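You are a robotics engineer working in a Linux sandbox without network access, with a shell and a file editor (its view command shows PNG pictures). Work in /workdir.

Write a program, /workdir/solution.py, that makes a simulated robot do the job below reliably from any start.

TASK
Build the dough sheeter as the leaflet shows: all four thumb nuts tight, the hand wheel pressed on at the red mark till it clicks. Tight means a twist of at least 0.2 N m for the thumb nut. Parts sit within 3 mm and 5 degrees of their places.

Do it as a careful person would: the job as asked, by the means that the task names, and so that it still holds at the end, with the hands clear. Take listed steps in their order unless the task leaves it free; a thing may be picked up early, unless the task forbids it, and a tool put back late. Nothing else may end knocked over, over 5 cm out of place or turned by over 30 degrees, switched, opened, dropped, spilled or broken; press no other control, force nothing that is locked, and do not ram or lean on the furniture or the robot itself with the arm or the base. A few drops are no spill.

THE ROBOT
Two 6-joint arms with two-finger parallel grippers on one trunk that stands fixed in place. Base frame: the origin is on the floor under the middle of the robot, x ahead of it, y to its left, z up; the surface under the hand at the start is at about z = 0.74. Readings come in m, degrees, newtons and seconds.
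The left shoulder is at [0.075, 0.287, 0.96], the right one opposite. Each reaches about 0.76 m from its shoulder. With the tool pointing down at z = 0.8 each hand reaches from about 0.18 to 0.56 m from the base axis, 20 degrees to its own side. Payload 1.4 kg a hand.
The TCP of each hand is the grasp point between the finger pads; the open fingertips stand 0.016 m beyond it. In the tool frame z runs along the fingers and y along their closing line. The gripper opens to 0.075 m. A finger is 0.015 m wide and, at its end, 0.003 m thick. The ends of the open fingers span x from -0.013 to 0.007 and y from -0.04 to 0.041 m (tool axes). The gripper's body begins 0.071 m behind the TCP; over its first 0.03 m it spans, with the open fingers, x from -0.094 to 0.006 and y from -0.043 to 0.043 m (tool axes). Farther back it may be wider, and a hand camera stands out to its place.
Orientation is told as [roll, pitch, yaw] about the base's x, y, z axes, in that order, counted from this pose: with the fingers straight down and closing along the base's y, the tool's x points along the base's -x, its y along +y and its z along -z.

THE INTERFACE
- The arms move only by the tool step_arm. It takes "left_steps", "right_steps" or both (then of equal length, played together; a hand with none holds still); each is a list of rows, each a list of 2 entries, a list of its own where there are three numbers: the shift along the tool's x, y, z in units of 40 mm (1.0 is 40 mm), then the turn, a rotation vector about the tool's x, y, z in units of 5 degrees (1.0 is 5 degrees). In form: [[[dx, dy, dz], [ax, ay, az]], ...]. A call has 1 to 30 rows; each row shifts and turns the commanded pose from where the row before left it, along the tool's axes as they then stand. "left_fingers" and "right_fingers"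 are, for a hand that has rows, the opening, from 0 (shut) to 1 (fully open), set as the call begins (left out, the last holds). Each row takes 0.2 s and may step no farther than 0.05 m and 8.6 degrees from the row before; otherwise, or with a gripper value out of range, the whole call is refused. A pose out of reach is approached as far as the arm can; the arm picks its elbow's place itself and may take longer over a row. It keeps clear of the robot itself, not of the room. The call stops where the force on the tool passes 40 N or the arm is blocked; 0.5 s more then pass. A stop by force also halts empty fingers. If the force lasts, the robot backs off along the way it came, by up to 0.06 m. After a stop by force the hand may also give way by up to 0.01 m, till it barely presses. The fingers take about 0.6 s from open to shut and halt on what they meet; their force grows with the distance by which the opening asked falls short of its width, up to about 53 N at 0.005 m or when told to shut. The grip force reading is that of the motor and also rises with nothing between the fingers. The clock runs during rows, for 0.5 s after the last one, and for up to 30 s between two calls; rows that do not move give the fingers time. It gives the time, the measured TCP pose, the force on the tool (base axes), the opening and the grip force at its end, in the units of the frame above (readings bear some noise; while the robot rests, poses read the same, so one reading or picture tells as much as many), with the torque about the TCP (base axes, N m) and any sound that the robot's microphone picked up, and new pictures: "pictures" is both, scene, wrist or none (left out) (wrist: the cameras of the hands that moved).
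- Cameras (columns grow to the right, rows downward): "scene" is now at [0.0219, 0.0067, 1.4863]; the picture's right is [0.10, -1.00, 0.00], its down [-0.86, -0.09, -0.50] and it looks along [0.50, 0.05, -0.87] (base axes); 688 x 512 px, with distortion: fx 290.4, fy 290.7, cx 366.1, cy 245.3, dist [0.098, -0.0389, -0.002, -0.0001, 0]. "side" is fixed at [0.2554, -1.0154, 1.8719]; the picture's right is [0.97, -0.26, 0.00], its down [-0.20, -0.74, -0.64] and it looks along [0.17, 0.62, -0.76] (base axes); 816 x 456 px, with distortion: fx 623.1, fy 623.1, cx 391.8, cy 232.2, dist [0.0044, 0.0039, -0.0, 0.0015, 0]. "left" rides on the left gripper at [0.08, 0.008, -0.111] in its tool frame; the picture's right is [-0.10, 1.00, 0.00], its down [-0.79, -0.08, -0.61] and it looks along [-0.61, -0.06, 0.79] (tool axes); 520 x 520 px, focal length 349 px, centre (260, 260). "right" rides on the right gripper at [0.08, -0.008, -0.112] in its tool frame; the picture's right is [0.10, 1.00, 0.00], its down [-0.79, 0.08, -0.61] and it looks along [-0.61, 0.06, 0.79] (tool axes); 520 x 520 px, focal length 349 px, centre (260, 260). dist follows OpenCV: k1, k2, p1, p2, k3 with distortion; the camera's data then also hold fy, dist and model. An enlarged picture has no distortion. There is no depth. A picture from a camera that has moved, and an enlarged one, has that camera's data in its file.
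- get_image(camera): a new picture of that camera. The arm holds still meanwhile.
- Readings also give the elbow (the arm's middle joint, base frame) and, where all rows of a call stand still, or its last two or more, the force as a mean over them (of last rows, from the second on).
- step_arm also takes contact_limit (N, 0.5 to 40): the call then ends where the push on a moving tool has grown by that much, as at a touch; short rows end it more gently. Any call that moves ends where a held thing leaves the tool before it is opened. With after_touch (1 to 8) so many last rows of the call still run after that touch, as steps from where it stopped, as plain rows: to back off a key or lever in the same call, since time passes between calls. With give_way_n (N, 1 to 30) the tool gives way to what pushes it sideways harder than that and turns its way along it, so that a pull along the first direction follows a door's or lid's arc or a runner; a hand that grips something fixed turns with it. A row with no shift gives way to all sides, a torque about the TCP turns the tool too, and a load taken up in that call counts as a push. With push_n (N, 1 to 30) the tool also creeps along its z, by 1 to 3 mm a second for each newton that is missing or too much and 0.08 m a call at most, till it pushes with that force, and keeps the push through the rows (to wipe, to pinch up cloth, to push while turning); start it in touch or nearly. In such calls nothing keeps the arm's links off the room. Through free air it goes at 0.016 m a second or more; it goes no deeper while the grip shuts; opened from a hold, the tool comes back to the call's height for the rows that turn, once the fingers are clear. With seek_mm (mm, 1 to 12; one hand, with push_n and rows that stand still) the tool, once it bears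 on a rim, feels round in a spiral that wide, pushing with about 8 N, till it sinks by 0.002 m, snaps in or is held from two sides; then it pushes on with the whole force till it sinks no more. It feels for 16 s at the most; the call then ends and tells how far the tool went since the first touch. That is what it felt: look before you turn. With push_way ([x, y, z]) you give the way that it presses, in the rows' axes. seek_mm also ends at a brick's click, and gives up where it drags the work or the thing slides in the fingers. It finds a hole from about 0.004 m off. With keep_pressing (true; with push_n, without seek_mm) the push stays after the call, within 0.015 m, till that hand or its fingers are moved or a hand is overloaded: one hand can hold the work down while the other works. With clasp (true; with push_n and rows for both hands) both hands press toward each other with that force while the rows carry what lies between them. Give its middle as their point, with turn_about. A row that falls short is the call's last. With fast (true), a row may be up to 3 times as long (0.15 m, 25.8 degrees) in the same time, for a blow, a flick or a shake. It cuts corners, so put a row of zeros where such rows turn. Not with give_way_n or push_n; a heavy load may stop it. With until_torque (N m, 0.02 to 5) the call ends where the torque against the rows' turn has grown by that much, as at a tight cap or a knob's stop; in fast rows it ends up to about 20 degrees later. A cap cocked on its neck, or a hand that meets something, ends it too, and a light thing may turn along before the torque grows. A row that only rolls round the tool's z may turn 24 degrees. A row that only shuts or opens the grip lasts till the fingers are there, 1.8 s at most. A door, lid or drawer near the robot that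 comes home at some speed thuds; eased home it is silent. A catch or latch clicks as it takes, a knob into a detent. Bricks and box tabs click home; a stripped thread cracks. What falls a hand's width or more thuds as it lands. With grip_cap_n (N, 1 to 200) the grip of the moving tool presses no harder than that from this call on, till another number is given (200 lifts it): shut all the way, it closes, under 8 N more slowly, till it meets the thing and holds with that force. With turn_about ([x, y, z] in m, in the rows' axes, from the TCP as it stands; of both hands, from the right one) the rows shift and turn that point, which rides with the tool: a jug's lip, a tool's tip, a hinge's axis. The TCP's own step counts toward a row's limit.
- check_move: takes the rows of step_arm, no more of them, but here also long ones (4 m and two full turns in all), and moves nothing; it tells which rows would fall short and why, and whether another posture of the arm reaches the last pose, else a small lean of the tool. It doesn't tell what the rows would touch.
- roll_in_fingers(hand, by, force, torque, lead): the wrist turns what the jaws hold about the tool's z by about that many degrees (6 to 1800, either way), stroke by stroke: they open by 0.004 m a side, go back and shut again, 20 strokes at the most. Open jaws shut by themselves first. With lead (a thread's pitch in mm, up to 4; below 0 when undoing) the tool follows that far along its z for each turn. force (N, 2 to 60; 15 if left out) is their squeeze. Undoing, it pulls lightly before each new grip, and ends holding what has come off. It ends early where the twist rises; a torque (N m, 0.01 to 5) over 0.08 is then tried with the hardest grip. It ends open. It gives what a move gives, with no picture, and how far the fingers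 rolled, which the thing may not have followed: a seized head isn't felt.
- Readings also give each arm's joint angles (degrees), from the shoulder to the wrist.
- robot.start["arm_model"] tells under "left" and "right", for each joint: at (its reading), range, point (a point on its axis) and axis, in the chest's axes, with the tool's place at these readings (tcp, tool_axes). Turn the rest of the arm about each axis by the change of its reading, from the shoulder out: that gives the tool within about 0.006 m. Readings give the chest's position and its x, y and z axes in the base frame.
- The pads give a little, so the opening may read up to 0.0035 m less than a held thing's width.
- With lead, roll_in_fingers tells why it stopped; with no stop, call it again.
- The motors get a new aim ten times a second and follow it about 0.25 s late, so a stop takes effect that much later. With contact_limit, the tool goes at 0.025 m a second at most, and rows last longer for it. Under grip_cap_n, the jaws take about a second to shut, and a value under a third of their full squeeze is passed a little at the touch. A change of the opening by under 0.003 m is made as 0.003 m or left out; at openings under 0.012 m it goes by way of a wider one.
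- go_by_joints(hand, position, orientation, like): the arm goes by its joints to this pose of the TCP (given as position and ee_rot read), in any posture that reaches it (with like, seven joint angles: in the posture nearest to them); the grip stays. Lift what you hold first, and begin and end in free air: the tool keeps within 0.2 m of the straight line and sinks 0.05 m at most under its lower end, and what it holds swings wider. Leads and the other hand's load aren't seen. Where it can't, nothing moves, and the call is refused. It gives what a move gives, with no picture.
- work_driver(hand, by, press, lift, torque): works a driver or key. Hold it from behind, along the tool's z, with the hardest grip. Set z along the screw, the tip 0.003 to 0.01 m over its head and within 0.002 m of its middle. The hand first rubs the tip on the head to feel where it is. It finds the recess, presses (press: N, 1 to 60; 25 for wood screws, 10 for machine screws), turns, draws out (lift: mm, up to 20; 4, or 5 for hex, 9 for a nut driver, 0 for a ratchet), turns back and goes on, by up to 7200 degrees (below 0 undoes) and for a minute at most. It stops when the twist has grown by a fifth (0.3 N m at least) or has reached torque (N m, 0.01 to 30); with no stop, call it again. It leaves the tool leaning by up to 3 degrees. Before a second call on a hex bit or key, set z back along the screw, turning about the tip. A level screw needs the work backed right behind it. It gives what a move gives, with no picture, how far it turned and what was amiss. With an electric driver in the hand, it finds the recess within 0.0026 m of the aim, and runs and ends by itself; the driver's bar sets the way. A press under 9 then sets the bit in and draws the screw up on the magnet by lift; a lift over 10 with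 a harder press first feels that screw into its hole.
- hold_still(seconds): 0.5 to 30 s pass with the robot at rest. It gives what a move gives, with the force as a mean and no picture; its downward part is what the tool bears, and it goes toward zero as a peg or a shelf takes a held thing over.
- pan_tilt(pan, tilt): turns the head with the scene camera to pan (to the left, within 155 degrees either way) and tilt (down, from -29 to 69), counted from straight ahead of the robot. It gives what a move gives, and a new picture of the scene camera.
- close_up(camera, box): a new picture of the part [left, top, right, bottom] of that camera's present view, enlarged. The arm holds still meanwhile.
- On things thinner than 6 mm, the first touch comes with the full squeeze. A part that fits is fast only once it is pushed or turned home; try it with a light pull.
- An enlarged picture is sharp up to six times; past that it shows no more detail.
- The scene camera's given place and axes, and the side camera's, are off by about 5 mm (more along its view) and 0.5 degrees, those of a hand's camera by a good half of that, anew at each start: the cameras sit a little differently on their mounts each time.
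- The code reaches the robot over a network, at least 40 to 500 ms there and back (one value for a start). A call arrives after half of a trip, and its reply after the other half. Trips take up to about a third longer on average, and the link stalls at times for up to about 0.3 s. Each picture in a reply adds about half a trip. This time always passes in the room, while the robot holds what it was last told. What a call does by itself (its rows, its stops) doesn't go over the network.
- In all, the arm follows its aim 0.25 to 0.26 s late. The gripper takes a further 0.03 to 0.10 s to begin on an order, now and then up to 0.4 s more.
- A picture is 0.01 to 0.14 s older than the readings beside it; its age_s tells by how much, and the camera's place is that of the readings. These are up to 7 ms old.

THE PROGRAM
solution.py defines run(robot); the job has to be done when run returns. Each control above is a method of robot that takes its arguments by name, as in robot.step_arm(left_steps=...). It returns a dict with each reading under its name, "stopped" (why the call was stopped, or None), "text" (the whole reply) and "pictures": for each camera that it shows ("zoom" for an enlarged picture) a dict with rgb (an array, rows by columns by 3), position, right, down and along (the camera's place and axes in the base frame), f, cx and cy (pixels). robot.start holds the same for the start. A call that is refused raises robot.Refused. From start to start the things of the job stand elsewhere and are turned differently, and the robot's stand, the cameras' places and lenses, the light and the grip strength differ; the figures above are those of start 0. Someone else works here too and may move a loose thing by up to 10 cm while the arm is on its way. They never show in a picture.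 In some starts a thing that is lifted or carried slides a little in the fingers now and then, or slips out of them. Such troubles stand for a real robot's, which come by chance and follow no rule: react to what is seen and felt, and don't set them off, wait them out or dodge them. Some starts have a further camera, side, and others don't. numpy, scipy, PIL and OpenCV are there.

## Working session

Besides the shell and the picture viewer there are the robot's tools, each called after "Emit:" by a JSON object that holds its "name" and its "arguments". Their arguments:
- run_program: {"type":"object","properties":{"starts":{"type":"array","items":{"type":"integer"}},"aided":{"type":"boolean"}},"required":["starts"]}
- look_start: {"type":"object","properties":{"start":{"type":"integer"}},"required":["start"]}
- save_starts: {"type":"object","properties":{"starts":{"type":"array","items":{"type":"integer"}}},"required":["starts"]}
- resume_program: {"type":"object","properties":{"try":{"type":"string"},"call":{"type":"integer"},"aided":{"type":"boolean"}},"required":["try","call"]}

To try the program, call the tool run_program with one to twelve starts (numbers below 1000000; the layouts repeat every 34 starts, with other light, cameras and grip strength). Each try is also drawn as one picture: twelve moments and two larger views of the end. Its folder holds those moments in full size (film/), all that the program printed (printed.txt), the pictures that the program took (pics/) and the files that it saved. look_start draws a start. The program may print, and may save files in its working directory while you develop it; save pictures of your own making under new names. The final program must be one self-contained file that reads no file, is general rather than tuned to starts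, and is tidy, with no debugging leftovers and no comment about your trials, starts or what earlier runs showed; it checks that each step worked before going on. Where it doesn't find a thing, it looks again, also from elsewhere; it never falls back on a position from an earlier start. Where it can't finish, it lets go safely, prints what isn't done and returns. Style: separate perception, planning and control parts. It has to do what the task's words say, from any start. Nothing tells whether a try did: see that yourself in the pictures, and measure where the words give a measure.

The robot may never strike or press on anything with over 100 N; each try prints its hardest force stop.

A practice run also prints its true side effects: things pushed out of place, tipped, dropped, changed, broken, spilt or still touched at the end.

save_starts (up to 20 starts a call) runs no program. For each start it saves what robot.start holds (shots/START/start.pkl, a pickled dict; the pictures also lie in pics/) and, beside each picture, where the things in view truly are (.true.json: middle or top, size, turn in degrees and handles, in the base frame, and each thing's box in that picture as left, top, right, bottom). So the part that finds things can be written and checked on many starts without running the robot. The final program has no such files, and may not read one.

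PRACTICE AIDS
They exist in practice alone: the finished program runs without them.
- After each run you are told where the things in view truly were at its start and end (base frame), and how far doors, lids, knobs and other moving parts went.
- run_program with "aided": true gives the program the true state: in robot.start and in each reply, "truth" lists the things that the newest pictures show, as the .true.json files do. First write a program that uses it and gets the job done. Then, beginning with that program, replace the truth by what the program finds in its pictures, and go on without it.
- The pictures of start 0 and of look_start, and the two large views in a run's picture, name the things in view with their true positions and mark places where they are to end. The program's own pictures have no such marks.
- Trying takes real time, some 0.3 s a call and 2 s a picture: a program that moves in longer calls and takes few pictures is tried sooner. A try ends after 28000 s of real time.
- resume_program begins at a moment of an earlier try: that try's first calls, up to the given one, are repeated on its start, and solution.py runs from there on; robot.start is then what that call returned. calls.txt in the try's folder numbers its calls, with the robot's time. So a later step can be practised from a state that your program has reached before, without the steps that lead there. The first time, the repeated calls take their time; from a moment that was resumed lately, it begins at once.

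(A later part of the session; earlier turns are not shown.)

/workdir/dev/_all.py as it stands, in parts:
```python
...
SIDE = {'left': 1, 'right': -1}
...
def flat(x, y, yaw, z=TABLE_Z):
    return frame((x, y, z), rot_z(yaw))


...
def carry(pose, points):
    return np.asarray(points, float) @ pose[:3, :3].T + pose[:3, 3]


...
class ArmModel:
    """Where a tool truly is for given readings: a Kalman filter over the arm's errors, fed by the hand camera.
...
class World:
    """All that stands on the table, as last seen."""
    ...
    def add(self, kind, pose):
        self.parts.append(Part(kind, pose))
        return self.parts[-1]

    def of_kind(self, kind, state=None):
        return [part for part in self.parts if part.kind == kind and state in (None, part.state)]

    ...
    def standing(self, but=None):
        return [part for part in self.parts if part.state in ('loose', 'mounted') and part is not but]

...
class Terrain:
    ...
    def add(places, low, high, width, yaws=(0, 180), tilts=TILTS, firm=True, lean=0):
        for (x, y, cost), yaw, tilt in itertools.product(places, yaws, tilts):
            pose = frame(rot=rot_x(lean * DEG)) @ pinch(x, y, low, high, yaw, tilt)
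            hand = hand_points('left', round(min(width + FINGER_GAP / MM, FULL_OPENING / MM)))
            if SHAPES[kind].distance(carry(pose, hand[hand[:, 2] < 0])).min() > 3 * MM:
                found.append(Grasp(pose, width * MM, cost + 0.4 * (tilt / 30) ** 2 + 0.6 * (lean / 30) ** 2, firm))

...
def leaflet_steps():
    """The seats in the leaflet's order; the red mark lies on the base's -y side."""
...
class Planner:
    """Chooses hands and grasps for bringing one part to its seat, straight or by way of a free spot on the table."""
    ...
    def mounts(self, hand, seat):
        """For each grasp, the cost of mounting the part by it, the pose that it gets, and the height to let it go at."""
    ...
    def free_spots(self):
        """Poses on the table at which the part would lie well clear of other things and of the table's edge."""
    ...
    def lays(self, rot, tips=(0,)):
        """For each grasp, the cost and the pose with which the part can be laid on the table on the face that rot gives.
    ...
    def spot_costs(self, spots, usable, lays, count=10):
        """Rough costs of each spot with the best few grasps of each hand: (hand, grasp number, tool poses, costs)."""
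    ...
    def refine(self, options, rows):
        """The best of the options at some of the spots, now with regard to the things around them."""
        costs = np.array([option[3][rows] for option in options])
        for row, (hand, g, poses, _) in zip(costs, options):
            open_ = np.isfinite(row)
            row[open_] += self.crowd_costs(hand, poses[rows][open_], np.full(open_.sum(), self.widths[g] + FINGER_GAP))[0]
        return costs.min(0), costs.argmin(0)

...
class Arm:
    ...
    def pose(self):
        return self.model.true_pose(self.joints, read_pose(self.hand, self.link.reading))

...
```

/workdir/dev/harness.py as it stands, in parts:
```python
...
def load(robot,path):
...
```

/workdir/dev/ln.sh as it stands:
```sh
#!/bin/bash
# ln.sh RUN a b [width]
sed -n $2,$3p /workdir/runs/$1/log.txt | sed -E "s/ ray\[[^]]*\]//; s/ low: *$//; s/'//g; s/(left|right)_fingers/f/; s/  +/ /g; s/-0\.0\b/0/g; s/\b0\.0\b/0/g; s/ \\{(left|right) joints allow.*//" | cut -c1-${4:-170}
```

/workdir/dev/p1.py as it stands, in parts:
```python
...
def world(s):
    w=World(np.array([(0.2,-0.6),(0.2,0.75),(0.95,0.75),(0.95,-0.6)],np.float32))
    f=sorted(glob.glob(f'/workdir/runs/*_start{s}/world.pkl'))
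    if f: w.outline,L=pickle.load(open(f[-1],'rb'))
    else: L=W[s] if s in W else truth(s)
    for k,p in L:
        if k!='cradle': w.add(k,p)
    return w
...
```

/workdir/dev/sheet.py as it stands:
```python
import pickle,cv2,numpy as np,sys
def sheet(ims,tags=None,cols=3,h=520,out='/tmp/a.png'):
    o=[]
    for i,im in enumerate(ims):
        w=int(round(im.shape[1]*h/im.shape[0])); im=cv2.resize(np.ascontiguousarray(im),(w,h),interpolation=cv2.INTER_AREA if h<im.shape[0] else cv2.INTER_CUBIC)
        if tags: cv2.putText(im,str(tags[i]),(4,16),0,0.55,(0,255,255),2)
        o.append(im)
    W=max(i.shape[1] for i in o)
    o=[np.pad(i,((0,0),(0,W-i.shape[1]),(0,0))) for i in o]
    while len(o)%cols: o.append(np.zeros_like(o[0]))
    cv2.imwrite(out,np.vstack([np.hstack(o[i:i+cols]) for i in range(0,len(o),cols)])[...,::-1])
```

Emit:
{"name": "run_program", "arguments": {"starts": [5,10], "aided": true}}

```text
start 5: the program ran to its end; ended at 1063 s after 562 calls; force stops 0; side effects: sh block3 on the floor; picture: runs/031_start5/film.png
truly, at the start (base frame, m): sheeter base middle [0.512, 0.187, 0.804], turned -91.0 degrees; bearing block middle [0.351, -0.066, 0.758], turned -13.0 degrees; bearing block middle [0.385, -0.302, 0.758], turned -124.0 degrees; bearing block middle [0.391, -0.186, 0.758], turned -101.0 degrees; bearing block middle [0.375, -0.235, 0.758], turned -88.0 degrees; gap spacer middle [0.518, -0.179, 0.744], turned -135.0 degrees; clamp bar middle [0.485, -0.086, 0.748], turned 81.0 degrees; dough board middle [0.65, 0.235, 0.749], turned -90.0 degrees; gap spacer middle [0.758, -0.133, 0.744], turned 9.0 degrees; clamp bar middle [0.498, -0.014, 0.748], turned -78.0 degrees; dough board middle [0.656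, 0.029, 0.749], turned -85.0 degrees; plain roller middle [0.508, 0.456, 0.766], turned -91.0 degrees; drive roller middle [0.522, 0.378, 0.766], turned -91.0 degrees; roller guard middle [0.537, 0.634, 0.754], turned 15.0 degrees; thumb nut middle [0.36, 0.273, 0.747], turned -5.0 degrees; thumb nut middle [0.379, 0.218, 0.747], turned 22.0 degrees
truly, at the end (base frame, m): sheeter base middle [0.512, 0.187, 0.804], turned -91.0 degrees; bearing block middle [0.515, 0.292, 0.77], turned 89.0 degrees; bearing block middle [0.385, -0.302, 0.758], turned -124.0 degrees; bearing block middle [0.51, 0.082, 0.77], turned -91.0 degrees; bearing block middle [0.337, -0.244, 0.012], turned -164.0 degrees; gap spacer middle [0.515, 0.292, 0.792], turned 89.0 degrees; clamp bar middle [0.485, -0.086, 0.748], turned 81.0 degrees; dough board middle [0.456, 0.189, 0.801], turned -91.0 degrees; gap spacer middle [0.51, 0.082, 0.792], turned -91.0 degrees; clamp bar middle [0.498, -0.014, 0.748], turned -78.0 degrees; dough board middle [0.569, 0.187, 0.801], turned -91.0 degrees; plain roller middle [0.512, 0.189, 0.78], turned 179.0 degrees; drive roller middle [0.522, 0.378, 0.766], turned -91.0 degrees; roller guard middle [0.537, 0.634, 0.754], turned 15.0 degrees; thumb nut middle [0.36, 0.273, 0.747], turned -5.0 degrees; thumb nut middle [0.379, 0.218, 0.747], turned 22.0 degrees
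lower bearing block away from the red mark: the part is not where it was
far dough board: a pose is out of reach
gap spacer away from the red mark: the part slipped out of the fingers
gap spacer away from the red mark: stopped in row 1 (left hand): the held thing left the tool; the commanded pose is now the measured one
gap spacer away from the red mark: the part slipped out of the fingers
upper bearing block away from the red mark: the part slipped out of the fingers
upper bearing block away from the red mark: no hand gets at the part
upper bearing block away from the red mark: no hand gets at the part
upper bearing block away from the red mark: no hand gets at the part
upper bearing block away from the red mark: no hand gets at the part
upper bearing block away from the red mark: no hand gets at the part
upper bearing block away from the red mark: no hand gets at the part
upper bearing block away from the red mark: no hand gets at the part
FAILED 7 upper bearing block away from the red mark
calls 562 real 1781 s

start 10: the program ran to its end; ended at 904 s after 575 calls; force stops 0; side effects: none; picture: runs/031_start10/film.png
truly, at the start (base frame, m): sheeter base middle [0.554, 0.162, 0.804], turned -90.0 degrees; bearing block middle [0.484, -0.255, 0.758], turned 178.0 degrees; bearing block middle [0.56, -0.008, 0.758], turned 82.0 degrees; bearing block middle [0.612, -0.286, 0.758], turned 46.0 degrees; bearing block middle [0.536, -0.245, 0.758], turned 7.0 degrees; gap spacer middle [0.423, -0.015, 0.744], turned -81.0 degrees; clamp bar middle [0.489, -0.09, 0.748], turned 93.0 degrees; dough board middle [0.692, 0.218, 0.749], turned -91.0 degrees; gap spacer middle [0.449, -0.158, 0.744], turned -43.0 degrees; clamp bar middle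 [0.396, -0.283, 0.748], turned 73.0 degrees; dough board middle [0.694, 0.011, 0.749], turned -90.0 degrees; plain roller middle [0.494, 0.441, 0.766], turned -92.0 degrees; drive roller middle [0.506, 0.363, 0.766], turned -92.0 degrees; roller guard middle [0.531, 0.591, 0.754], turned 144.0 degrees; thumb nut middle [0.405, 0.278, 0.747], turned -13.0 degrees; thumb nut middle [0.4, 0.224, 0.747], turned -106.0 degrees
truly, at the end (base frame, m): sheeter base middle [0.554, 0.162, 0.804], turned -90.0 degrees; bearing block middle [0.555, 0.057, 0.77], turned 90.0 degrees; bearing block middle [0.555, 0.267, 0.77], turned 90.0 degrees; bearing block middle [0.612, -0.286, 0.758], turned 46.0 degrees; bearing block middle [0.536, -0.245, 0.758], turned 7.0 degrees; gap spacer middle [0.423, -0.015, 0.744], turned -81.0 degrees; clamp bar middle [0.489, -0.09, 0.748], turned 93.0 degrees; dough board middle [0.674, 0.223, 0.749], turned -90.0 degrees; gap spacer middle [0.449, -0.158, 0.744], turned -43.0 degrees; clamp bar middle [0.396, -0.283, 0.748], turned 73.0 degrees; dough board middle [0.694, 0.011, 0.749], turned -90.0 degrees; plain roller middle [0.556, 0.163, 0.78], turned 0.0 degrees; drive roller middle [0.399, 0.517, 0.76], turned 0.0 degrees; roller guard middle [0.531, 0.591, 0.754], turned 144.0 degrees; thumb nut middle [0.455, 0.514, 0.747], turned -13.0 degrees; thumb nut middle [0.391, 0.058, 0.747], turned 51.0 degrees
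FAILED 3 far dough board
calls 575 real 1573 s
```

```bash
cd /workdir; grep -n -E "^[A-Z]|MOVED|HUNT" runs/031_start10/log.txt | grep -v WORLD | cut -c1-200 | sed -n 1,110p
```

```text
3:SURVEY
5:CHECKPOINT 0 call 11
6:COMPLETE lower bearing block away from the red mark
7:CALIBRATE left
14:TAKE left block[567 -3 740] cost2.3 drop22 final1 grasp[20 -0 38][-0.59 0.00 -0.81]
26:LOWER_ONTO left lower bearing block away from the red mark cost2.3 drop22 final1 grasp[20 -0 38][-0.59 0.00 -0.81]
46:   MOVED bearing block [554 267 792] -> [554 267 770] yaw 90.0 90.0 tilt 0
51:CHECKPOINT 1 call 41
52:COMPLETE lower bearing block at the red mark
54:CALIBRATE right
61:TAKE right block[491 -250 740] cost3.2 drop12 final1 grasp[-31 0 37][0.66 0.00 -0.75]
77:LOWER_ONTO right lower bearing block at the red mark cost3.2 drop12 final1 grasp[-31 0 37][0.66 0.00 -0.75]
95:   MOVED bearing block [554 57 784] -> [554 57 770] yaw 91.0 90.0 tilt 0
100:CHECKPOINT 2 call 73
101:COMPLETE plain roller
104:TAKE left plain[502 445 766] cost1.9 drop0 final1 grasp[-1 0 7][0.00 0.00 -1.00]
116:LOWER_ONTO left plain roller cost1.9 drop0 final1 grasp[-1 0 7][0.00 0.00 -1.00]
144:CHECKPOINT 3 call 104
145:COMPLETE far dough board
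146:FREE board[700 222 740]
147:DRAG board[700 222 740] pull left cost0.5 3N way[-12 16 0] z[0.57 -0.07 -0.82]
160:   MOVED dough board [692 218 749] -> [689 228 749] yaw -91.0 -92.0 tilt 0
162:   MOVED dough board [689 228 749] -> [687 230 749] yaw -92.0 -88.0 tilt 0
168:FREE board[695 234 740]
169:DRAG board[695 234 740] pull left cost2.5 3N way[-16 -13 0] z[0.57 -0.06 -0.82]
178:   MOVED dough board [687 230 749] -> [680 222 749] yaw -88.0 -90.0 tilt 0
180:   MOVED dough board [680 222 749] -> [674 223 749] yaw -90.0 -90.0 tilt 0
186:FREE board[684 227 740]
187:TAKE left drive[499 367 766] cost4.2 drop0 final0 grasp[-1 0 7][0.00 0.00 -1.00]
203:PUT_DOWN left 
211:   MOVED drive roller [393 517 760] -> [399 517 760] yaw 0.0 0.0 tilt 90
215:FREE board[684 227 740]
216:TAKE left nut[435 120 740] cost2.8 drop0 final0 grasp[-0 0 20][0.00 0.00 -1.00]
231:PUT_DOWN left 
242:FREE board[684 227 740]
243:TAKE left nut[409 229 740] cost2.9 drop0 final0 grasp[-0 0 20][0.00 0.00 -1.00]
260:PUT_DOWN left 
272:FREE board[684 227 740]
273:TAKE left nut[414 283 740] cost3.0 drop0 final0 grasp[-0 0 20][0.00 0.00 -1.00]
285:PUT_DOWN left 
296:FREE board[684 227 740]
297:TAKE left nut[420 100 740] cost2.7 drop0 final0 grasp[-0 0 20][0.00 0.00 -1.00]
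309:PUT_DOWN left 
320:FREE board[684 227 740]
321:TAKE left nut[420 101 740] cost2.7 drop0 final0 grasp[-0 0 20][0.00 0.00 -1.00]
335:PUT_DOWN left 
346:FREE board[684 227 740]
347:TAKE left nut[419 100 740] cost2.7 drop0 final0 grasp[-0 0 20][0.00 0.00 -1.00]
359:PUT_DOWN left 
370:FREE board[684 227 740]
371:TAKE left nut[419 100 740] cost2.7 drop0 final0 grasp[-0 0 20][0.00 0.00 -1.00]
383:PUT_DOWN left 
394:FREE board[684 227 740]
395:TAKE left nut[420 101 740] cost2.7 drop0 final0 grasp[-0 0 20][0.00 0.00 -1.00]
407:PUT_DOWN left 
418:FREE board[684 227 740]
419:TAKE left nut[420 101 740] cost2.7 drop0 final0 grasp[-0 0 20][0.00 0.00 -1.00]
435:PUT_DOWN left 
446:FREE board[684 227 740]
447:TAKE left nut[420 100 740] cost2.7 drop0 final0 grasp[-0 0 20][0.00 0.00 -1.00]
459:PUT_DOWN left 
470:FREE board[684 227 740]
471:TAKE left nut[421 100 740] cost2.7 drop0 final0 grasp[-0 0 20][0.00 0.00 -1.00]
483:PUT_DOWN left 
494:FREE board[684 227 740]
495:TAKE left nut[421 100 740] cost2.7 drop0 final0 grasp[-0 0 20][0.00 0.00 -1.00]
507:PUT_DOWN left 
518:FREE board[684 227 740]
519:TAKE left nut[420 101 740] cost2.7 drop0 final0 grasp[-0 0 20][0.00 0.00 -1.00]
533:PUT_DOWN left 
544:FREE board[684 227 740]
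545:TAKE left nut[420 100 740] cost2.7 drop0 final0 grasp[-0 0 20][0.00 0.00 -1.00]
559:PUT_DOWN left 
570:FREE board[684 227 740]
571:TAKE left nut[419 100 740] cost2.7 drop0 final0 grasp[-0 0 20][0.00 0.00 -1.00]
583:PUT_DOWN left 
594:FREE board[684 227 740]
595:TAKE left nut[421 101 740] cost2.7 drop0 final0 grasp[-0 0 20][0.00 0.00 -1.00]
607:PUT_DOWN left 
618:FREE board[684 227 740]
619:TAKE left nut[420 101 740] cost2.7 drop0 final0 grasp[-0 0 20][0.00 0.00 -1.00]
633:PUT_DOWN left 
644:FREE board[684 227 740]
645:TAKE left nut[420 100 740] cost2.7 drop0 final0 grasp[-0 0 20][0.00 0.00 -1.00]
661:PUT_DOWN left 
672:FREE board[684 227 740]
673:TAKE left nut[420 100 740] cost2.7 drop0 final0 grasp[-0 0 20][0.00 0.00 -1.00]
685:PUT_DOWN left 
696:FREE board[684 227 740]
697:TAKE left nut[420 100 740] cost2.7 drop0 final0 grasp[-0 0 20][0.00 0.00 -1.00]
709:PUT_DOWN left 
720:FREE board[684 227 740]
721:TAKE left nut[420 100 740] cost2.7 drop0 final0 grasp[-0 0 20][0.00 0.00 -1.00]
737:PUT_DOWN left 
748:FREE board[684 227 740]
749:TAKE left nut[420 100 740] cost2.7 drop0 final0 grasp[-0 0 20][0.00 0.00 -1.00]
763:PUT_DOWN left 
774:FREE board[684 227 740]
775:TAKE left nut[420 100 740] cost2.7 drop0 final0 grasp[-0 0 20][0.00 0.00 -1.00]
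789:PUT_DOWN left 
800:FREE board[684 227 740]
801:TAKE left nut[420 100 740] cost2.7 drop0 final0 grasp[-0 0 20][0.00 0.00 -1.00]
813:PUT_DOWN left 
824:FREE board[684 227 740]
825:TAKE left nut[421 100 740] cost2.7 drop0 final0 grasp[-0 0 20][0.00 0.00 -1.00]
841:PUT_DOWN left 
852:FREE board[684 227 740]
853:TAKE left nut[420 100 740] cost2.7 drop0 final0 grasp[-0 0 20][0.00 0.00 -1.00]
869:PUT_DOWN left 
880:FREE board[684 227 740]
```

```bash
cd /workdir; grep -n -E "^[A-Z]|MOVED|HUNT" runs/031_start5/log.txt | grep -v WORLD | cut -c1-200 | sed -n 1,140p
```

```text
3:SURVEY
5:CHECKPOINT 0 call 11
6:COMPLETE lower bearing block away from the red mark
7:CALIBRATE left
14:TAKE left block[351 -62 740] cost1.5 drop21 final1 grasp[-14 -0 38][-0.31 0.00 -0.95]
17:   MOVED bearing block [351 -66 758] -> [394 -117 758] yaw -13.0 -13.0 tilt 0
21:SETBACK in take the part is not where it was
22:WITHDRAW
27:SURVEY lower bearing block away from the red mark
28:HUNT block[352 -62 740]  lower bearing block away from the red mark
29:  HUNT1 block views1 6s found0
36:  HUNT1 block views2 6s found1
41:TAKE left block[393 -113 740] cost2.0 drop28 final1 grasp[-19 0 38][0.42 0.00 -0.91]
57:LOWER_ONTO left lower bearing block away from the red mark cost2.0 drop28 final1 grasp[-19 0 38][0.42 0.00 -0.91]
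75:   MOVED bearing block [515 293 799] -> [515 292 770] yaw 89.0 89.0 tilt 0
80:CHECKPOINT 1 call 60
81:COMPLETE lower bearing block at the red mark
83:CALIBRATE right
90:TAKE right block[390 -182 740] cost2.5 drop12 final1 grasp[31 -0 37][-0.66 0.00 -0.75]
106:LOWER_ONTO right lower bearing block at the red mark cost2.5 drop12 final1 grasp[31 -0 37][-0.66 0.00 -0.75]
127:   MOVED bearing block [511 82 784] -> [511 82 770] yaw -91.0 -91.0 tilt 0
132:CHECKPOINT 2 call 94
133:COMPLETE plain roller
136:TAKE left plain[513 459 766] cost2.3 drop0 final1 grasp[-3 0 9][0.50 0.00 -0.87]
150:LOWER_ONTO left plain roller cost2.3 drop0 final1 grasp[-3 0 9][0.50 0.00 -0.87]
186:CHECKPOINT 3 call 132
187:COMPLETE far dough board
190:TAKE right board[657 31 740] cost8.0 drop0 final0 grasp[-81 6 26][0.00 -0.71 -0.71]
202:PUT_DOWN right 
214:TAKE left board[381 -101 740] cost3.0 drop0 final1 grasp[3 -0 19][-0.42 0.00 -0.91]
229:LOWER_ONTO left far dough board cost3.0 drop0 final1 grasp[3 -0 19][-0.42 0.00 -0.91]
263:PECK_AROUND left  
280:SETBACK in lower_onto a pose is out of reach
281:WITHDRAW
282:LAY_ASIDE left
285:PUT_DOWN left 
298:SURVEY far dough board
300:TAKE left board[381 -102 740] cost4.0 drop1 final1 grasp[4 -0 19][-0.59 0.00 -0.81]
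317:LOWER_ONTO left far dough board cost4.0 drop1 final1 grasp[4 -0 19][-0.59 0.00 -0.81]
344:PECK_AROUND left  
351:   MOVED dough board [567 187 803] -> [569 187 801] yaw -91.0 -91.0 tilt 0
356:CHECKPOINT 4 call 252
357:COMPLETE near dough board
358:TAKE left board[653 237 740] cost5.9 drop0 final0 grasp[81 5 27][0.00 -0.59 -0.81]
370:PUT_DOWN left 
381:TAKE left board[361 440 740] cost0.8 drop1 final1 grasp[1 0 17][0.00 0.00 -1.00]
393:LOWER_ONTO left near dough board cost0.8 drop1 final1 grasp[1 0 17][0.00 0.00 -1.00]
407:   MOVED dough board [456 189 806] -> [456 189 801] yaw -91.0 -91.0 tilt 0
412:CHECKPOINT 5 call 290
413:COMPLETE gap spacer away from the red mark
415:TAKE right spacer[517 -176 740] cost3.8 drop0 final0 grasp[-1 0 17][0.00 0.00 -1.00]
427:PUT_DOWN right 
439:TAKE left spacer[380 -100 740] cost1.3 drop17 final1 grasp[2 -0 19][-0.31 0.00 -0.95]
451:WITHDRAW
454:SETBACK in withdraw stopped in row 1 (left hand): the held thing left the tool; the commanded pose is now the measured one
455:WITHDRAW
459:SURVEY gap spacer away from the red mark
460:HUNT spacer[379 -101 787]  gap spacer away from the red mark
461:  HUNT3 spacer views1 4s found0
468:  HUNT3 spacer views2 5s found1
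475:TAKE right spacer[377 -105 752] cost6.4 drop0 final0 grasp[22 15 4][-0.74 -0.67 0.00]
489:PUT_DOWN right 
501:TAKE left spacer[337 -82 780] cost4.8 drop15 final1 grasp[-18 0 19][0.66 0.00 -0.75]
513:   MOVED gap spacer [340 -83 780] -> [334 -79 780] yaw 135.0 134.0 tilt 90
518:LOWER_ONTO left gap spacer away from the red mark cost4.8 drop15 final1 grasp[-18 0 19][0.66 0.00 -0.75]
520:SETBACK in lower_onto the part slipped out of the fingers
521:WITHDRAW
525:SURVEY gap spacer away from the red mark
526:HUNT spacer[361 -100 903]  gap spacer away from the red mark
527:  HUNT5 spacer views1 4s found0
534:  HUNT5 spacer views2 5s found1
541:TAKE left spacer[453 -153 740] cost2.1 drop17 final1 grasp[5 -0 19][-0.66 0.00 -0.75]
556:LOWER_ONTO left gap spacer away from the red mark cost2.1 drop17 final1 grasp[5 -0 19][-0.66 0.00 -0.75]
587:   MOVED gap spacer [515 292 810] -> [515 292 792] yaw 89.0 89.0 tilt 0
592:CHECKPOINT 6 call 406
593:COMPLETE gap spacer at the red mark
594:FREE spacer[757 -132 740]
596:TAKE right wheel[650 -143 740] cost3.2 drop0 final0 grasp[1 -4 30][-0.16 0.59 -0.79]
608:PUT_DOWN right 
619:FREE spacer[757 -132 740]
620:DRAG spacer[757 -132 740] pull right cost2.5 8N way[-97 -23 0] z[0.74 0.18 -0.64]
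633:   MOVED gap spacer [758 -133 744] -> [697 -140 744] yaw 9.0 3.0 tilt 0
635:   MOVED gap spacer [697 -140 744] -> [682 -143 744] yaw 3.0 3.0 tilt 0
637:   MOVED gap spacer [682 -143 744] -> [663 -145 744] yaw 3.0 -1.0 tilt 0
645:FREE spacer[664 -145 740]
646:DRAG spacer[664 -145 740] pull right cost-0.6 3N way[-87 -22 0] z[0.56 0.14 -0.82]
656:   MOVED gap spacer [663 -145 744] -> [602 -159 744] yaw -1.0 3.0 tilt 0
658:   MOVED gap spacer [602 -159 744] -> [595 -161 744] yaw 3.0 3.0 tilt 0
660:   MOVED gap spacer [595 -161 744] -> [580 -165 744] yaw 3.0 4.0 tilt 0
666:TAKE right spacer[578 -165 740] cost2.4 drop17 final1 grasp[-5 0 19][0.66 0.00 -0.75]
682:LOWER_ONTO right gap spacer at the red mark cost2.4 drop17 final1 grasp[-5 0 19][0.66 0.00 -0.75]
704:   MOVED gap spacer [510 83 811] -> [510 82 792] yaw -91.0 -91.0 tilt 0
709:CHECKPOINT 7 call 475
710:COMPLETE upper bearing block away from the red mark
711:TAKE right block[373 -231 740] cost2.8 drop0 final0 grasp[14 0 36][0.00 0.00 -1.00]
723:PUT_DOWN right 
735:TAKE left block[360 -140 740] cost0.4 drop0 final1 grasp[-18 0 38][0.31 0.00 -0.95]
750:LOWER_ONTO left upper bearing block away from the red mark cost0.4 drop0 final1 grasp[-18 0 38][0.31 0.00 -0.95]
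752:SETBACK in lower_onto the part slipped out of the fingers
753:WITHDRAW
754:   MOVED bearing block [179 -73 359] -> [337 -244 12] yaw -124.0 -164.0 tilt 90
758:SURVEY upper bearing block away from the red mark
759:HUNT block[390 -90 849]  upper bearing block away from the red mark
760:  HUNT7 block views1 4s found0
765:FREE block[866 862 792]
766:SETBACK in free no hand gets at the part
767:WITHDRAW
768:SURVEY upper bearing block away from the red mark
770:FREE block[866 862 792]
771:SETBACK in free no hand gets at the part
772:WITHDRAW
773:SURVEY upper bearing block away from the red mark
775:FREE block[866 862 792]
776:SETBACK in free no hand gets at the part
777:WITHDRAW
778:SURVEY upper bearing block away from the red mark
780:FREE block[866 862 792]
781:SETBACK in free no hand gets at the part
782:WITHDRAW
783:SURVEY upper bearing block away from the red mark
785:FREE block[866 862 792]
786:SETBACK in free no hand gets at the part
787:WITHDRAW
788:SURVEY upper bearing block away from the red mark
790:FREE block[866 862 792]
791:SETBACK in free no hand gets at the part
792:WITHDRAW
793:SURVEY upper bearing block away from the red mark
795:FREE block[866 862 792]
796:SETBACK in free no hand gets at the part
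797:WITHDRAW
```

```bash
cd /workdir; dev/ln.sh runs/031_start5 735 764 230; echo ...; dev/ln.sh runs/031_start5 439 458 230;  echo ...; dev/ln.sh runs/031_start5 475 524 230; python3 -c "
import pickle;print(pickle.load(open('/workdir/runs/031_start5/world.pkl','rb'))[0].round(3).tolist())"
```

```text
...
...
[[0.28600001335144043, -0.37599998712539673], [0.2879999876022339, -0.17599999904632568], [0.29600000381469727, 0.621999979019165], [0.2980000078678131, 0.7860000133514404], [0.30000001192092896, 0.7940000295639038], [0.3319999873638153, 0.8159999847412109], [0.37599998712539673, 0.8460000157356262], [0.4059999883174896, 0.8659999966621399], [0.4099999964237213, 0.8679999709129333], [0.49000000953674316, 0.8679999709129333], [0.7459999918937683, 0.8659999966621399], [0.9259999990463257, 0.8640000224113464], [0.9580000042915344, 0.6359999775886536], [0.972000002861023, 0.5360000133514404], [0.9819999933242798, 0.46399998664855957], [0.9819999933242798, 0.4519999921321869], [0.972000002861023, -0.3400000035762787], [0.9380000233650208, -0.5139999985694885], [0.8240000009536743, -0.5139999985694885], [0.5759999752044678, -0.5120000243186951], [0.3400000035762787, -0.5099999904632568], [0.2939999997615814, -0.5080000162124634], [0.28600001335144043, -0.492000013589859]]sed: can't read /workdir/runs/runs/031_start5/log.txt: No such file or directory
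sed: can't read /workdir/runs/runs/031_start5/log.txt: No such file or directory
sed: can't read /workdir/runs/runs/031_start5/log.txt: No such file or directory
```

```bash
cd /workdir; dev/ln.sh 031_start5 735 764 230; echo ...; dev/ln.sh 031_start5 439 458 230;  echo ...; dev/ln.sh 031_start5 475 524 230
```

```text
TAKE left block[360 -140 740] cost0.4 drop0 final1 grasp[-18 0 38][0.31 0.00 -0.95]
 #492 927s(8) l n30 [370.2 -99.3 854.1] [-2.1 -13.2 -66.6] F [0 -2 1] T [-0.01 0.00 -0.02] w37.8 g0 f=38.0 
 #493 928s(1) l n1 [362.1 -108.2 850.4] [-2.1 -13.2 -68.0] F [-2 3 -1] T [-0.02 -0.02 0.03] w37.8 g0 f=38.0 
 look137 l ok1 tool[3.2 1.6 0.3][0 -0.2 0.2] focus0.84[-1.3 -1.1 0][0 0 -0.1] EST-TRUE[-0.8 3.4 0] B0.00
 #495 931s(3) l n7 [360.8 -110.0 790.4] [-2.1 -13.0 -68.4] F [2 -2 -1] T [0.02 0.01 0.04] w37.8 g0 
 glide [-0.8 -1.1 -58.2][0.1 0.2 -0.3] left [-0.2 0.2 2.1][-0.1 0.1 0.1]
 look138 l ok1 tool[0 0.8 -0.3][0.1 0.1 0] focus0.82[-0.1 -0.5 0][0 0 0] EST-TRUE[-0.9 2.9 0] B0.00
 #497 933s(2) l n4 [360.9 -111.6 777.9] [-2.1 -13.0 -68.4] F [1 -0 -0] T [0.02 0.03 -0.02] w37.8 g0 
 glide [-0.3 -1.0 -13.6][-0.2 0 0] left [-0.4 0.5 -1.1][-0.2 0 0]
 #498 934s(1) l n1 [361.0 -111.0 776.2] [-2.1 -13.0 -68.4] F [-0 0 1] T [0.02 -0.02 0.01] w37.8 g0 
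 glide [-0.4 0.5 -1.1][-0.2 0 0] left [-0.5 -0.1 0.7][-0.2 0 0]
 #499 936s(2) l n1 [360.4 -110.7 774.9] [-2.2 -13.3 -68.4] F [-1 1 -1] T [0.02 0.03 -0.02] w23.4 g60 f=0 
 #500 938s(5) l n7 [360.7 -109.3 822.6] [-2.3 -12.8 -68.3] F [-0 1 -0] T [-0.01 0.02 -0.04] w23.4 g59 
 glide [0 0 50.0][0 0 0] left [0.3 -1.0 2.4][-0.4 -0.3 -0.1]
 look139 l ok1 tool[0.2 0.2 -0.8][0 0 -0.2] grip0.77[-1.6 0.2 0.8][-0.4 -0.6 0] EST-TRUE[-0.5 2.8 -1.5] B0.00
LOWER_ONTO left upper bearing block away from the red mark cost0.4 drop0 final1 grasp[-18 0 38][0.31 0.00 -0.95]
 #502 940s(4) l n25 [388.3 -59.8 883.2] [-2.3 -12.8 -60.9] F [-0 0 -1] T [-0.03 0.00 -0.02] w0.0 g45 stopped in row 6 (left hand): the held thing left the tool; the commanded pose is now the measured one 
SETBACK in lower_onto the part slipped out of the fingers
WITHDRAW
 MOVED bearing block [179 -73 359] -> [337 -244 12] yaw -124.0 -164.0 tilt 90
 #503 943s(3) l n7 [389.1 -59.5 932.9] [-2.3 -12.7 -60.9] F [2 -2 1] T [0.01 -0.01 0.03] w0.0 g45 {heard: thud, thud}
 glide [0 0 50.0][0 0 0] left [0.2 -0.3 0.5][-0.1 0 0]
 #504 949s(9) l n29 [69.1 498.7 1001.1] [-0.2 -0.8 87.2] F [0 1 0] T [0.02 -0.03 0.02] w0.0 g45 
SURVEY upper bearing block away from the red mark
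HUNT block[390 -90 849] upper bearing block away from the red mark
 HUNT7 block views1 4s found0
 *2 [0.66] [862 853 777] up [0.53 -0.17 -0.83] EST-TRUE[347.0 560.7 7.2] tilt0
 -20 [0.46] [500 855 777] up [0.53 0.39 -0.75] EST-TRUE[-14.8 563.4 6.7] tilt0
 -20 [0.46] [500 855 777] up [0.48 -0.45 0.75] EST-TRUE[-15.0 562.9 7.2] tilt0
WORLD missing {} [(lea, l, [761 190 735]), (bas, l, [515 190 740]), (gua, l, [543 637 740]), (dri, l, [511 381 766]), (whe, l, [560 -340 740]), (blo, l, [383 -298 740]), (blo, l, [866 862 792]), (cla, l, [485 -83 740]), (cla, l, [
...
TAKE left spacer[380 -100 740] cost1.3 drop17 final1 grasp[2 -0 19][-0.31 0.00 -0.95]
 #308 545s(9) l n29 [386.3 -84.7 828.6] [1.9 -12.3 -24.5] F [1 -2 0] T [0.01 -0.03 0.04] w38.1 g0 f=38.0 
 look88 l ok1 tool[1.4 1.5 -0.3][0 0.1 0.1] focus0.93[-0.3 -0.8 0][0 0 0.3] EST-TRUE[-1.2 3.1 -0.2] B0.00
 #310 548s(3) l n7 [386.8 -86.1 773.9] [2.0 -12.7 -24.1] F [2 -2 1] T [0.04 -0.03 0.04] w38.1 g0 
 glide [0.4 -0.6 -55.0][-0.2 -0.3 0.5] left [-0.9 0.6 -0.4][-0.1 0.1 0]
 look89 l ok1 tool[0.4 0.6 0.3][0 0 0] focus0.89[0.2 -0.4 0.1][0 0 -0.1] EST-TRUE[-1.0 2.8 -0.2] B0.00
 #312 550s(2) l n5 [384.6 -86.0 756.7] [2.0 -12.6 -24.2] F [-2 2 0] T [0.02 0.00 0.02] w38.1 g0 
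 glide [-1.0 -0.4 -16.6][0 0.1 -0.1] left [1.0 -0.5 0.8][-0.1 0 0]
 #313 551s(1) l n1 [385.1 -86.7 757.4] [2.0 -12.6 -24.2] F [-1 1 -0] T [0.01 0.02 0.06] w38.1 g0 
 glide [1.0 -0.5 0.8][-0.1 0 0] left [0.6 0.2 0.1][-0.1 0 0]
 #314 553s(2) l n1 [386.0 -86.6 757.2] [1.7 -12.8 -24.1] F [0 -1 2] T [0.07 0.10 0.01] w23.1 g59 f=0 
 #315 555s(4) l n7 [385.8 -85.9 803.8] [1.8 -12.6 -24.2] F [-1 1 0] T [0.03 0.04 -0.02] w13.5 g0 
WITHDRAW
 #316 555s(1) l n7 [385.8 -86.0 803.9] [1.8 -12.6 -24.2] F [0 0 -0] T [0.01 0.02 -0.02] w0.0 g45 stopped in row 1 (left hand): the held thing left the tool; the commanded pose is now the measured one 
 glide [0 0 50.0][0 0 0] left [0 0.1 49.9][0 0 0]
SETBACK in withdraw stopped in row 1 (left hand): the held thing left the tool; the commanded pose is now the measured one
WITHDRAW
 #317 558s(2) l n7 [386.7 -86.6 852.2] [1.9 -12.5 -24.3] F [0 -0 -1] T [-0.03 -0.03 0.03] w0.0 g45 
 glide [0 0 50.0][0 0 0] left [-0.1 0.8 1.7][-0.1 0 0.1]
 #318 564s(8) l n29 [68.5 499.1 1002.5] [0 -1.0 87.4] F [0 0 0] T [0.00 0.03 -0.02] w0.0 g45 
...
TAKE right spacer[377 -105 752] cost6.4 drop0 final0 grasp[22 15 4][-0.74 -0.67 0.00]
 #332 602s(4) r n21 [355.5 -89.9 839.6] [6.1 -48.5 -27.2] F [0 1 0] T [-0.02 0.00 0.01] w22.2 g0 f=22.0 
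 look91 r ok1 tool[-0.2 0.4 -0.4][0 0.1 0.2] focus0.96[0 0 0.3][-0.3 -0.1 -0.3] EST-TRUE[-0.9 4.4 0.1] tilt90 B0.80
 #334 605s(2) r n7 [358.7 -92.7 785.9] [6.3 -49.1 -27.5] F [0 -1 1] T [0.01 0.02 -0.01] w22.2 g0 
 glide [2.3 -2.3 -53.5][-0.2 -0.6 -0.4] left [-0.8 0.8 0.2][-0.1 0 -0.3]
 look92 r ok1 tool[0.2 0.5 0][0.1 0 0.1] focus0.93[0 0.1 0.1][0.9 -0.1 0.1] EST-TRUE[-0.9 4.4 0.2] tilt90 B0.80
 #336 607s(1) r n4 [358.1 -93.8 770.5] [7.4 -49.0 -28.8] F [-1 -1 1] T [-0.02 0.02 0.02] w22.2 g0 
 glide [-1.1 0.1 -15.7][0.8 -0.1 -0.2] left [-0.4 1.3 -0.2][0.1 0.2 0.3]
 #337 608s(1) r n1 [357.8 -92.6 770.0] [7.8 -48.8 -28.8] F [0 -1 0] T [-0.02 0.02 -0.03] w22.2 g0 
 glide [-0.4 1.3 -0.2][0.1 0.2 0.3] left [-0.2 0.1 0.3][-0.2 0.1 0]
 #338 610s(1) r n1 [357.7 -91.7 770.1] [7.8 -48.8 -28.8] F [-1 0 1] T [0.01 0.02 -0.01] w7.5 g59 f=0 
 #339 612s(3) r n7 [356.9 -92.8 816.9] [7.2 -48.4 -28.2] F [-0 1 -2] T [0.00 -0.01 0.01] w7.5 g59 
 glide [0 0 50.0][0 0 0] left [0.9 0.9 3.2][0.2 -0.6 -0.1]
 look93 r ok1 tool[0 -0.5 -0.2][-0.1 0.1 0] grip0.83[-0.5 0.2 0.3][-0.1 -0.9 -0.3] EST-TRUE[0.9 3.8 0.8] tilt90 B0.81
PUT_DOWN right 
 #341 620s(12) r n30 [352.3 -93.4 834.0] [-2.1 39.9 -48.5] F [0 1 -0] T [-0.04 -0.04 -0.02] w7.5 g59 
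 look94 r ok1 tool[2.3 -1.3 -1.1][-0.2 -0.5 -0.1] grip0.85[0.5 -0.4 0.1][0.3 0.5 -0.4] EST-TRUE[-0.1 4.1 0.5] tilt91 B0.70
 #343 622s(4) r n5 [348.7 -92.1 804.6] [-3.3 41.2 -49.9] F [-1 0 -0] T [-0.02 0.02 0.02] w7.5 g59 contact_limit=20 
 glide [-3.6 1.6 -29.1][0.4 1.4 -0.9] left [0.1 0.2 0.1][0 -0.2 -0.3]
 look95 r ok1 tool[0.3 -0.1 -0.5][-0.1 -0.1 0] grip0.80[0 0 0][0 0 0] EST-TRUE[-0.8 3.5 0.2] tilt90 B0.48
 #345 624s(3) r n4 [348.0 -91.3 799.8] [-3.1 41.4 -50.6] F [-1 0 -0] T [-0.08 -0.05 0.01] w7.5 g59 contact_limit=15 
 glide [-0.2 0.4 -5.4][0.1 -0.1 -0.3] left [0.6 -0.5 -0.6][-0.1 -0.1 0.5]
 #346 626s(2) r n1 [347.8 -91.1 799.7] [-3.4 41.5 -51.0] F [-0 0 0] T [-0.03 -0.03 -0.01] w23.4 g0 f=23.0 
 #347 628s(2) r n7 [347.5 -92.0 849.0] [-3.3 41.9 -50.9] F [2 0 -1] T [0.01 -0.03 0.03] w23.4 g0 
 glide [0 0 50.0][0 0 0] left [0.4 0.8 0.5][-0.4 -0.3 0]
 #348 634s(6) r n20 [70.7 -500.5 1002.5] [0 -1.0 -87.1] F [0 -1 0] T [-0.02 0.00 -0.03] w23.4 g0 
TAKE left spacer[337 -82 780] cost4.8 drop15 final1 grasp[-18 0 19][0.66 0.00 -0.75]
 #349 641s(8) l n29 [362.2 -65.6 843.1] [6.3 50.8 48.5] F [2 -0 -0] T [0.02 0.01 -0.01] w37.8 g0 f=38.0 
 look96 l ok1 tool[-1.7 1.9 -2.3][0.4 0.2 -0.3] focus0.80[0.5 -1.7 0.2][0.1 0.5 -0.6] EST-TRUE[0 1.9 0] tilt90 B0.00
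 #351 643s(2) l n4 [363.3 -67.2 822.8] [8.6 51.3 50.3] F [-0 1 0] T [0.02 -0.02 -0.01] w37.8 g0 
 glide [1.8 -2.8 -20.1][-0.1 0.7 -0.2] left [1.0 -1.6 0.4][-0.6 -0.6 -0.2]
 look97 l ok1 tool[-1.2 0.5 -0.6][0.1 0.1 -0.2] focus0.85[1.1 -0.8 -0.3][0 0.3 -0.6] EST-TRUE[1.1 1.1 -0.3] tilt90 B0.00
 #353 645s(3) l n5 [367.6 -72.4 806.5] [6.9 51.7 48.5] F [2 -1 -1] T [0.02 0.03 -0.01] w37.8 g0 
 glide [3.5 -3.0 -15.4][-0.7 -0.4 -0.7] left [-0.7 2.0 0.5][0.3 0.2 -0.2]
 #354 646s(2) l n1 [367.4 -70.7 806.3] [6.2 51.6 48.1] F [-3 1 1] T [-0.02 0.00 0.02] w37.8 g0 
 glide [-0.7 2.0 0.5][0.3 0.2 -0.2] left [-0.8 0.4 0.5][0.5 0.6 -0.3]
 #355 647s(1) l n1 [367.7 -71.2 806.9] [6.1 51.6 48.0] F [-3 2 0] T [0.01 -0.04 -0.02] w37.8 g0 
 glide [-0.8 0.4 0.5][0.5 0.6 -0.3] left [-1.1 0.9 -0.2][0.6 0.7 -0.3]
 MOVED gap spacer [340 -83 780] -> [334 -79 780] yaw 135.0 134.0 tilt 90
 #356 648s(2) l n1 [367.4 -71.1 807.7] [6.4 52.0 48.1] F [1 -0 -0] T [0.06 0.02 0.02] w22.8 g59 f=0 
 #357 650s(3) l n4 [363.8 -67.3 816.8] [6.8 51.4 48.0] F [-1 0 -2] T [0.00 -0.04 0.00] w22.8 g59 
 glide [-2.5 3.1 15.0][0 0 0] left [0.6 -0.2 5.8][-0.6 0.3 0.3]
 look98 l ok1 tool[-1.9 0.8 -1.8][0.2 0.3 -0.3] grip0.81[1.0 0 0.8][0.7 0.1 0.7] EST-TRUE[-0.1 -0.2 -2.9] tilt90 B0.00
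LOWER_ONTO left gap spacer away from the red mark cost4.8 drop15 final1 grasp[-18 0 19][0.66 0.00 -0.75]
 #359 653s(4) l n30 [386.1 -80.1 928.6] [-15.2 46.7 31.5] F [2 -1 -0] T [0.02 -0.02 0.04] w0.0 g45 stopped in row 6 (left hand): the held thing left the tool; the commanded pose is now the measured one 
SETBACK in lower_onto the part slipped out of the fingers
WITHDRAW
 #360 654s(2) l n4 [379.2 -72.1 941.4] [-15.2 46.7 31.5] F [-0 -0 -0] T [0.00 0.01 -0.02] w0.0 g46 
 glide [-6.3 7.8 15.0][0 0 0] left [0.1 0.1 1.7][0 0.1 0]
 #361 661s(7) l n27 [70.3 498.0 1004.0] [0 -0.9 87.0] F [1 1 1] T [-0.01 0.00 0.00] w0.0 g45 
```

```bash
cd /workdir; for f in runs/02*/log.txt runs/03*/log.txt; do grep -n -A14 -B1 -E "held thing left|slipped out" $f | grep -E "HUNT [a-z]|^[0-9]+-     \*|left the tool" | cut -c1-130 | sed "s|^|$(basename $(dirname $f)) |" ; done | head -60
```

```text
026_start1 30:  #28 56s(4) l n30 [393.0 46.2 878.7] [1.7 -19.0 -68.5] F [2 0 -1] T [-0.03 0.01 -0.02] w0.0 g40  stopped in row 14 (left hand)
026_start1 534:  #372 518s(2) l n7 [347.9 -144.6 828.8] [-4.4 1.0 44.8] F [-0 2 -1] T [0.00 -0.01 0.01] w0.0 g39  stopped in row 7 (left hand
026_start12 66:  #50 98s(2) l n7 [297.0 -125.7 821.9] [0.6 -21.2 -95.5] F [1 0 -0] T [-0.04 0.02 -0.04] w0.0 g44  stopped in row 6 (left hand)
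029_start1 426:  #286 426s(2) r n7 [523.7 -322.7 804.2] [0.1 -13.9 37.1] F [2 -1 -1] T [0.00 -0.01 0.02] w0.0 g39  stopped in row 7 (right ha
029_start1 433-HUNT spacer[538 -327 790]  gap spacer at the red mark
029_start1 435-     *91 [0.90] [548 -335 746] up [0.00 0.05 1.00]  EST-TRUE[12.0 -1.7 1.9] tilt0
029_start1 1024:  #666 934s(4) r n7 [635.3 -220.8 815.2] [-4.1 -37.0 -25.1] F [-1 -0 -1] T [0.00 -0.01 0.03] w0.0 g30  stopped in row 7 (righ
029_start1 1031-HUNT wheel[651 -226 788]  hand wheel
029_start1 1033-     *165 [0.77] [652 -230 762] up [0.00 -0.00 1.00] 
029_start1 1039-     *308 [0.76 0.78] [652 -230 762] up [0.00 -0.00 1.00] 
031_start5 452:  #316 555s(1) l n7 [385.8 -86.0 803.9] [1.8 -12.6 -24.2] F [0 0 -0] T [0.01 0.02 -0.02] w0.0 g45  stopped in row 1 (left hand
031_start5 454:SETBACK in withdraw stopped in row 1 (left hand): the held thing left the tool; the commanded pose is now the measured one
031_start5 460-HUNT spacer[379 -101 787]  gap spacer away from the red mark
031_start5 462-     *65 [0.92] [366 -98 776] up [0.87 -0.49 0.02]  EST-TRUE[-12.8 8.4 24.5] tilt90
031_start5 519:  #359 653s(4) l n30 [386.1 -80.1 928.6] [-15.2 46.7 31.5] F [2 -1 -0] T [0.02 -0.02 0.04] w0.0 g45  stopped in row 6 (left ha
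031_start5 526-HUNT spacer[361 -100 903]  gap spacer away from the red mark
031_start5 528-     *88 [0.93] [448 -151 753] up [0.01 0.07 1.00]  EST-TRUE[-6.1 5.6 8.5] tilt0
031_start5 751:  #502 940s(4) l n25 [388.3 -59.8 883.2] [-2.3 -12.8 -60.9] F [-0 0 -1] T [-0.03 0.00 -0.02] w0.0 g45  stopped in row 6 (left 
031_start5 759-HUNT block[390 -90 849]  upper bearing block away from the red mark
031_start5 761-     *2 [0.66] [862 853 777] up [0.53 -0.17 -0.83]  EST-TRUE[347.0 560.7 7.2] tilt0
```

```bash
cd /workdir/dev; export OMP_NUM_THREADS=1 OPENBLAS_NUM_THREADS=1; cat > ck.py <<'EOF'
from core import *
def ck(run,n):
    st=pickle.load(open(glob.glob(f'/workdir/runs/{run}/ck_{n}.pkl')[0],'rb'))
    w=World(st['outline']); M={h:ArmModel(h) for h in SIDE}
    for k,p,s in st['parts']: w.add(k,p).state=s
    for h in SIDE: M[h].errors=st['arms'][h][0]
    return w,M
def plot(w,extra=(),name='/tmp/a.png'):
    im=np.full((760,1400,3),255,np.uint8); P=lambda p:np.rint(np.c_[(0.88-p[:,1])*1000,(0.98-p[:,0])*1000]).astype(np.int32)
    cv2.polylines(im,[P(w.outline)],True,(0,0,0))
    for p in w.standing():
        s=carry(p.pose,p.shape.skin); o=np.argsort(s[:,2]); s=s[o]; u=P(s); ok=(u>=0).all(1)&(u<(1400,760)).all(1); c=np.clip((s[:,2]-.74)/.13,0,1)
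        for d in((0,0),(0,1),(1,0),(1,1)): im[np.minimum(u[ok,1]+d[0],759),np.minimum(u[ok,0]+d[1],1399)]=np.c_[200-200*c,200-150*c,120+135*c][ok]
    for pts,col in extra:
        for u in P(np.atleast_2d(pts)): cv2.circle(im,tuple(map(int,u)),2,col,-1)
    cv2.imwrite(name,im)
EOF
cat > /tmp/t5.py <<'EOF'
from ck import *
w,M=ck('031_start10',3); st=leaflet_steps()[3]
for p in w.of_kind('board'):
    P=Planner(w,M,p); print(p.at)
    picks={h:P.picks(h,p.pose) for h in SIDE}; mounts={h:P.mounts(h,st) for h in SIDE}
    for h in SIDE: print(h,'picks',np.sort(picks[h][0])[:4].round(1),'mounts',np.sort(mounts[h][0])[:4].round(1),[P.grasps[g].pose[:3,2].round(2) for g in np.argsort(mounts[h][0])[:3]])
    spots=P.free_spots(); print(len(spots))
    onward={h:m[0]+P.costs for h,m in mounts.items()}
    first=P.spot_costs(spots,{h:k[0] for h,k in picks.items()},P.lays(np.eye(3))); second=P.spot_costs(spots,onward,P.lays(np.eye(3)))
    print(len(first),len(second))
    if first and second:
        a=np.min([o[3] for o in first],0); b=np.min([o[3] for o in second],0); print(np.isfinite(a).sum(),np.isfinite(b).sum(),np.isfinite(a+b).sum())
        rows=np.flatnonzero(np.isfinite(a+b)); t,_=P.refine(first,rows); f,_=P.refine(second,rows); print(np.isfinite(t).sum(),np.isfinite(f).sum(),np.isfinite(t+f).sum(),(t+f).min() if len(rows) else None)
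        plot(w,[(spots[np.isfinite(a),:3,3],(255,0,0)),(spots[np.isfinite(b),:3,3]+.004,(0,160,0)),(spots[rows,:3,3]-.004,(0,0,255))])
print(M['left'].errors.round(3))
EOF
PYTHONPATH=.:$PYTHONPATH python3 /tmp/t5.py
```

```text
[0.7    0.2219 0.74  ]
left picks [2.2 2.4 2.4 2.5] mounts [2.9 2.9 2.9 2.9] [array([ 0.66,  0.  , -0.75]), array([-0.66,  0.  , -0.75]), array([ 0.66,  0.  , -0.75])]
right picks [inf inf inf inf] mounts [inf inf inf inf] [array([-0.34,  0.  , -0.94]), array([-0.17,  0.  , -0.98]), array([ 0.,  0., -1.])]
556
8 10
27 0 0
0 0 0 None
[0.7014 0.0154 0.74  ]
left picks [inf inf inf inf] mounts [2.9 2.9 2.9 2.9] [array([ 0.66,  0.  , -0.75]), array([-0.66,  0.  , -0.75]), array([ 0.66,  0.  , -0.75])]
right picks [ 3. inf inf inf] mounts [inf inf inf inf] [array([-0.34,  0.  , -0.94]), array([-0.17,  0.  , -0.98]), array([ 0.,  0., -1.])]
574
1 10
202 4 0
0 0 0 None
[-0.012  0.006  0.006  0.006 -0.039  0.003 -0.002  0.001  0.003 -0.    -0.002  0.     0.01   0.002 -0.    -0.003 -0.011 -0.     0.001 -0.     0.001  0.002 -0.001]
```

```bash
cd /workdir/dev; export OMP_NUM_THREADS=1 OPENBLAS_NUM_THREADS=1; cat >> /tmp/t5.py <<'EOF'
p=w.of_kind('board')[0]; P=Planner(w,M,p); spots=P.free_spots(); mounts={h:P.mounts(h,st) for h in SIDE}; onward={h:m[0]+P.costs for h,m in mounts.items()}
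for g in np.argsort(onward['left'])[:14]: print(onward['left'][g].round(1),P.grasps[g].pose[:3,3].round(3),P.grasps[g].pose[:3,2].round(2),P.grasps[g].pose[:3,0].round(2),P.lays(np.eye(3))[0][g].round(2))
second=P.spot_costs(spots,onward,P.lays(np.eye(3))); b=np.min([o[3] for o in second],0)
allsp=np.array([flat(x,y,a) for x in np.arange(.3,.7,.02) for y in np.arange(-.4,.86,.02) for a in np.arange(0,360,22.5)*DEG])
s2=P.spot_costs(allsp,onward,P.lays(np.eye(3))); b2=np.min([o[3] for o in s2],0)
plot(w,[(spots[:,:3,3],(255,0,0)),(allsp[np.isfinite(b2),:3,3]+.005,(0,160,0))])
EOF
PYTHONPATH=.:$PYTHONPATH python3 /tmp/t5.py | tail -14
```

```text
3.5 [-0.004  0.     0.019] [ 0.52  0.   -0.86] [-0.86  0.   -0.52] 0.16
3.5 [ 0.004 -0.     0.019] [-0.52  0.   -0.86] [ 0.86 -0.   -0.52] 0.16
3.6 [-0.004  0.     0.019] [ 0.59  0.   -0.81] [-0.81  0.   -0.59] 0.19
3.6 [ 0.004 -0.     0.019] [-0.59  0.   -0.81] [ 0.81 -0.   -0.59] 0.19
3.6 [0.001 0.    0.017] [ 0.  0. -1.] [-1.  0.  0.] 0.13
3.6 [-0.001  0.     0.017] [ 0.  0. -1.] [ 1. -0.  0.] 0.13
3.6 [-0.003  0.     0.019] [ 0.42  0.   -0.91] [-0.91  0.   -0.42] 0.15
3.6 [ 0.003 -0.     0.019] [-0.42  0.   -0.91] [ 0.91 -0.   -0.42] 0.15
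3.7 [ 0.005 -0.     0.019] [-0.66  0.   -0.75] [ 0.75 -0.   -0.66] 0.28
3.7 [-0.005  0.     0.019] [ 0.66  0.   -0.75] [-0.75  0.   -0.66] 0.28
3.7 [ 0.002 -0.     0.019] [-0.31  0.   -0.95] [ 0.95 -0.   -0.31] 0.14
3.7 [-0.002  0.     0.019] [ 0.31  0.   -0.95] [-0.95  0.   -0.31] 0.14
3.9 [-0.016  0.     0.019] [ 0.52  0.   -0.86] [-0.86  0.   -0.52] 0.16
3.9 [ 0.016 -0.     0.019] [-0.52  0.   -0.86] [ 0.86 -0.   -0.52] 0.16
```

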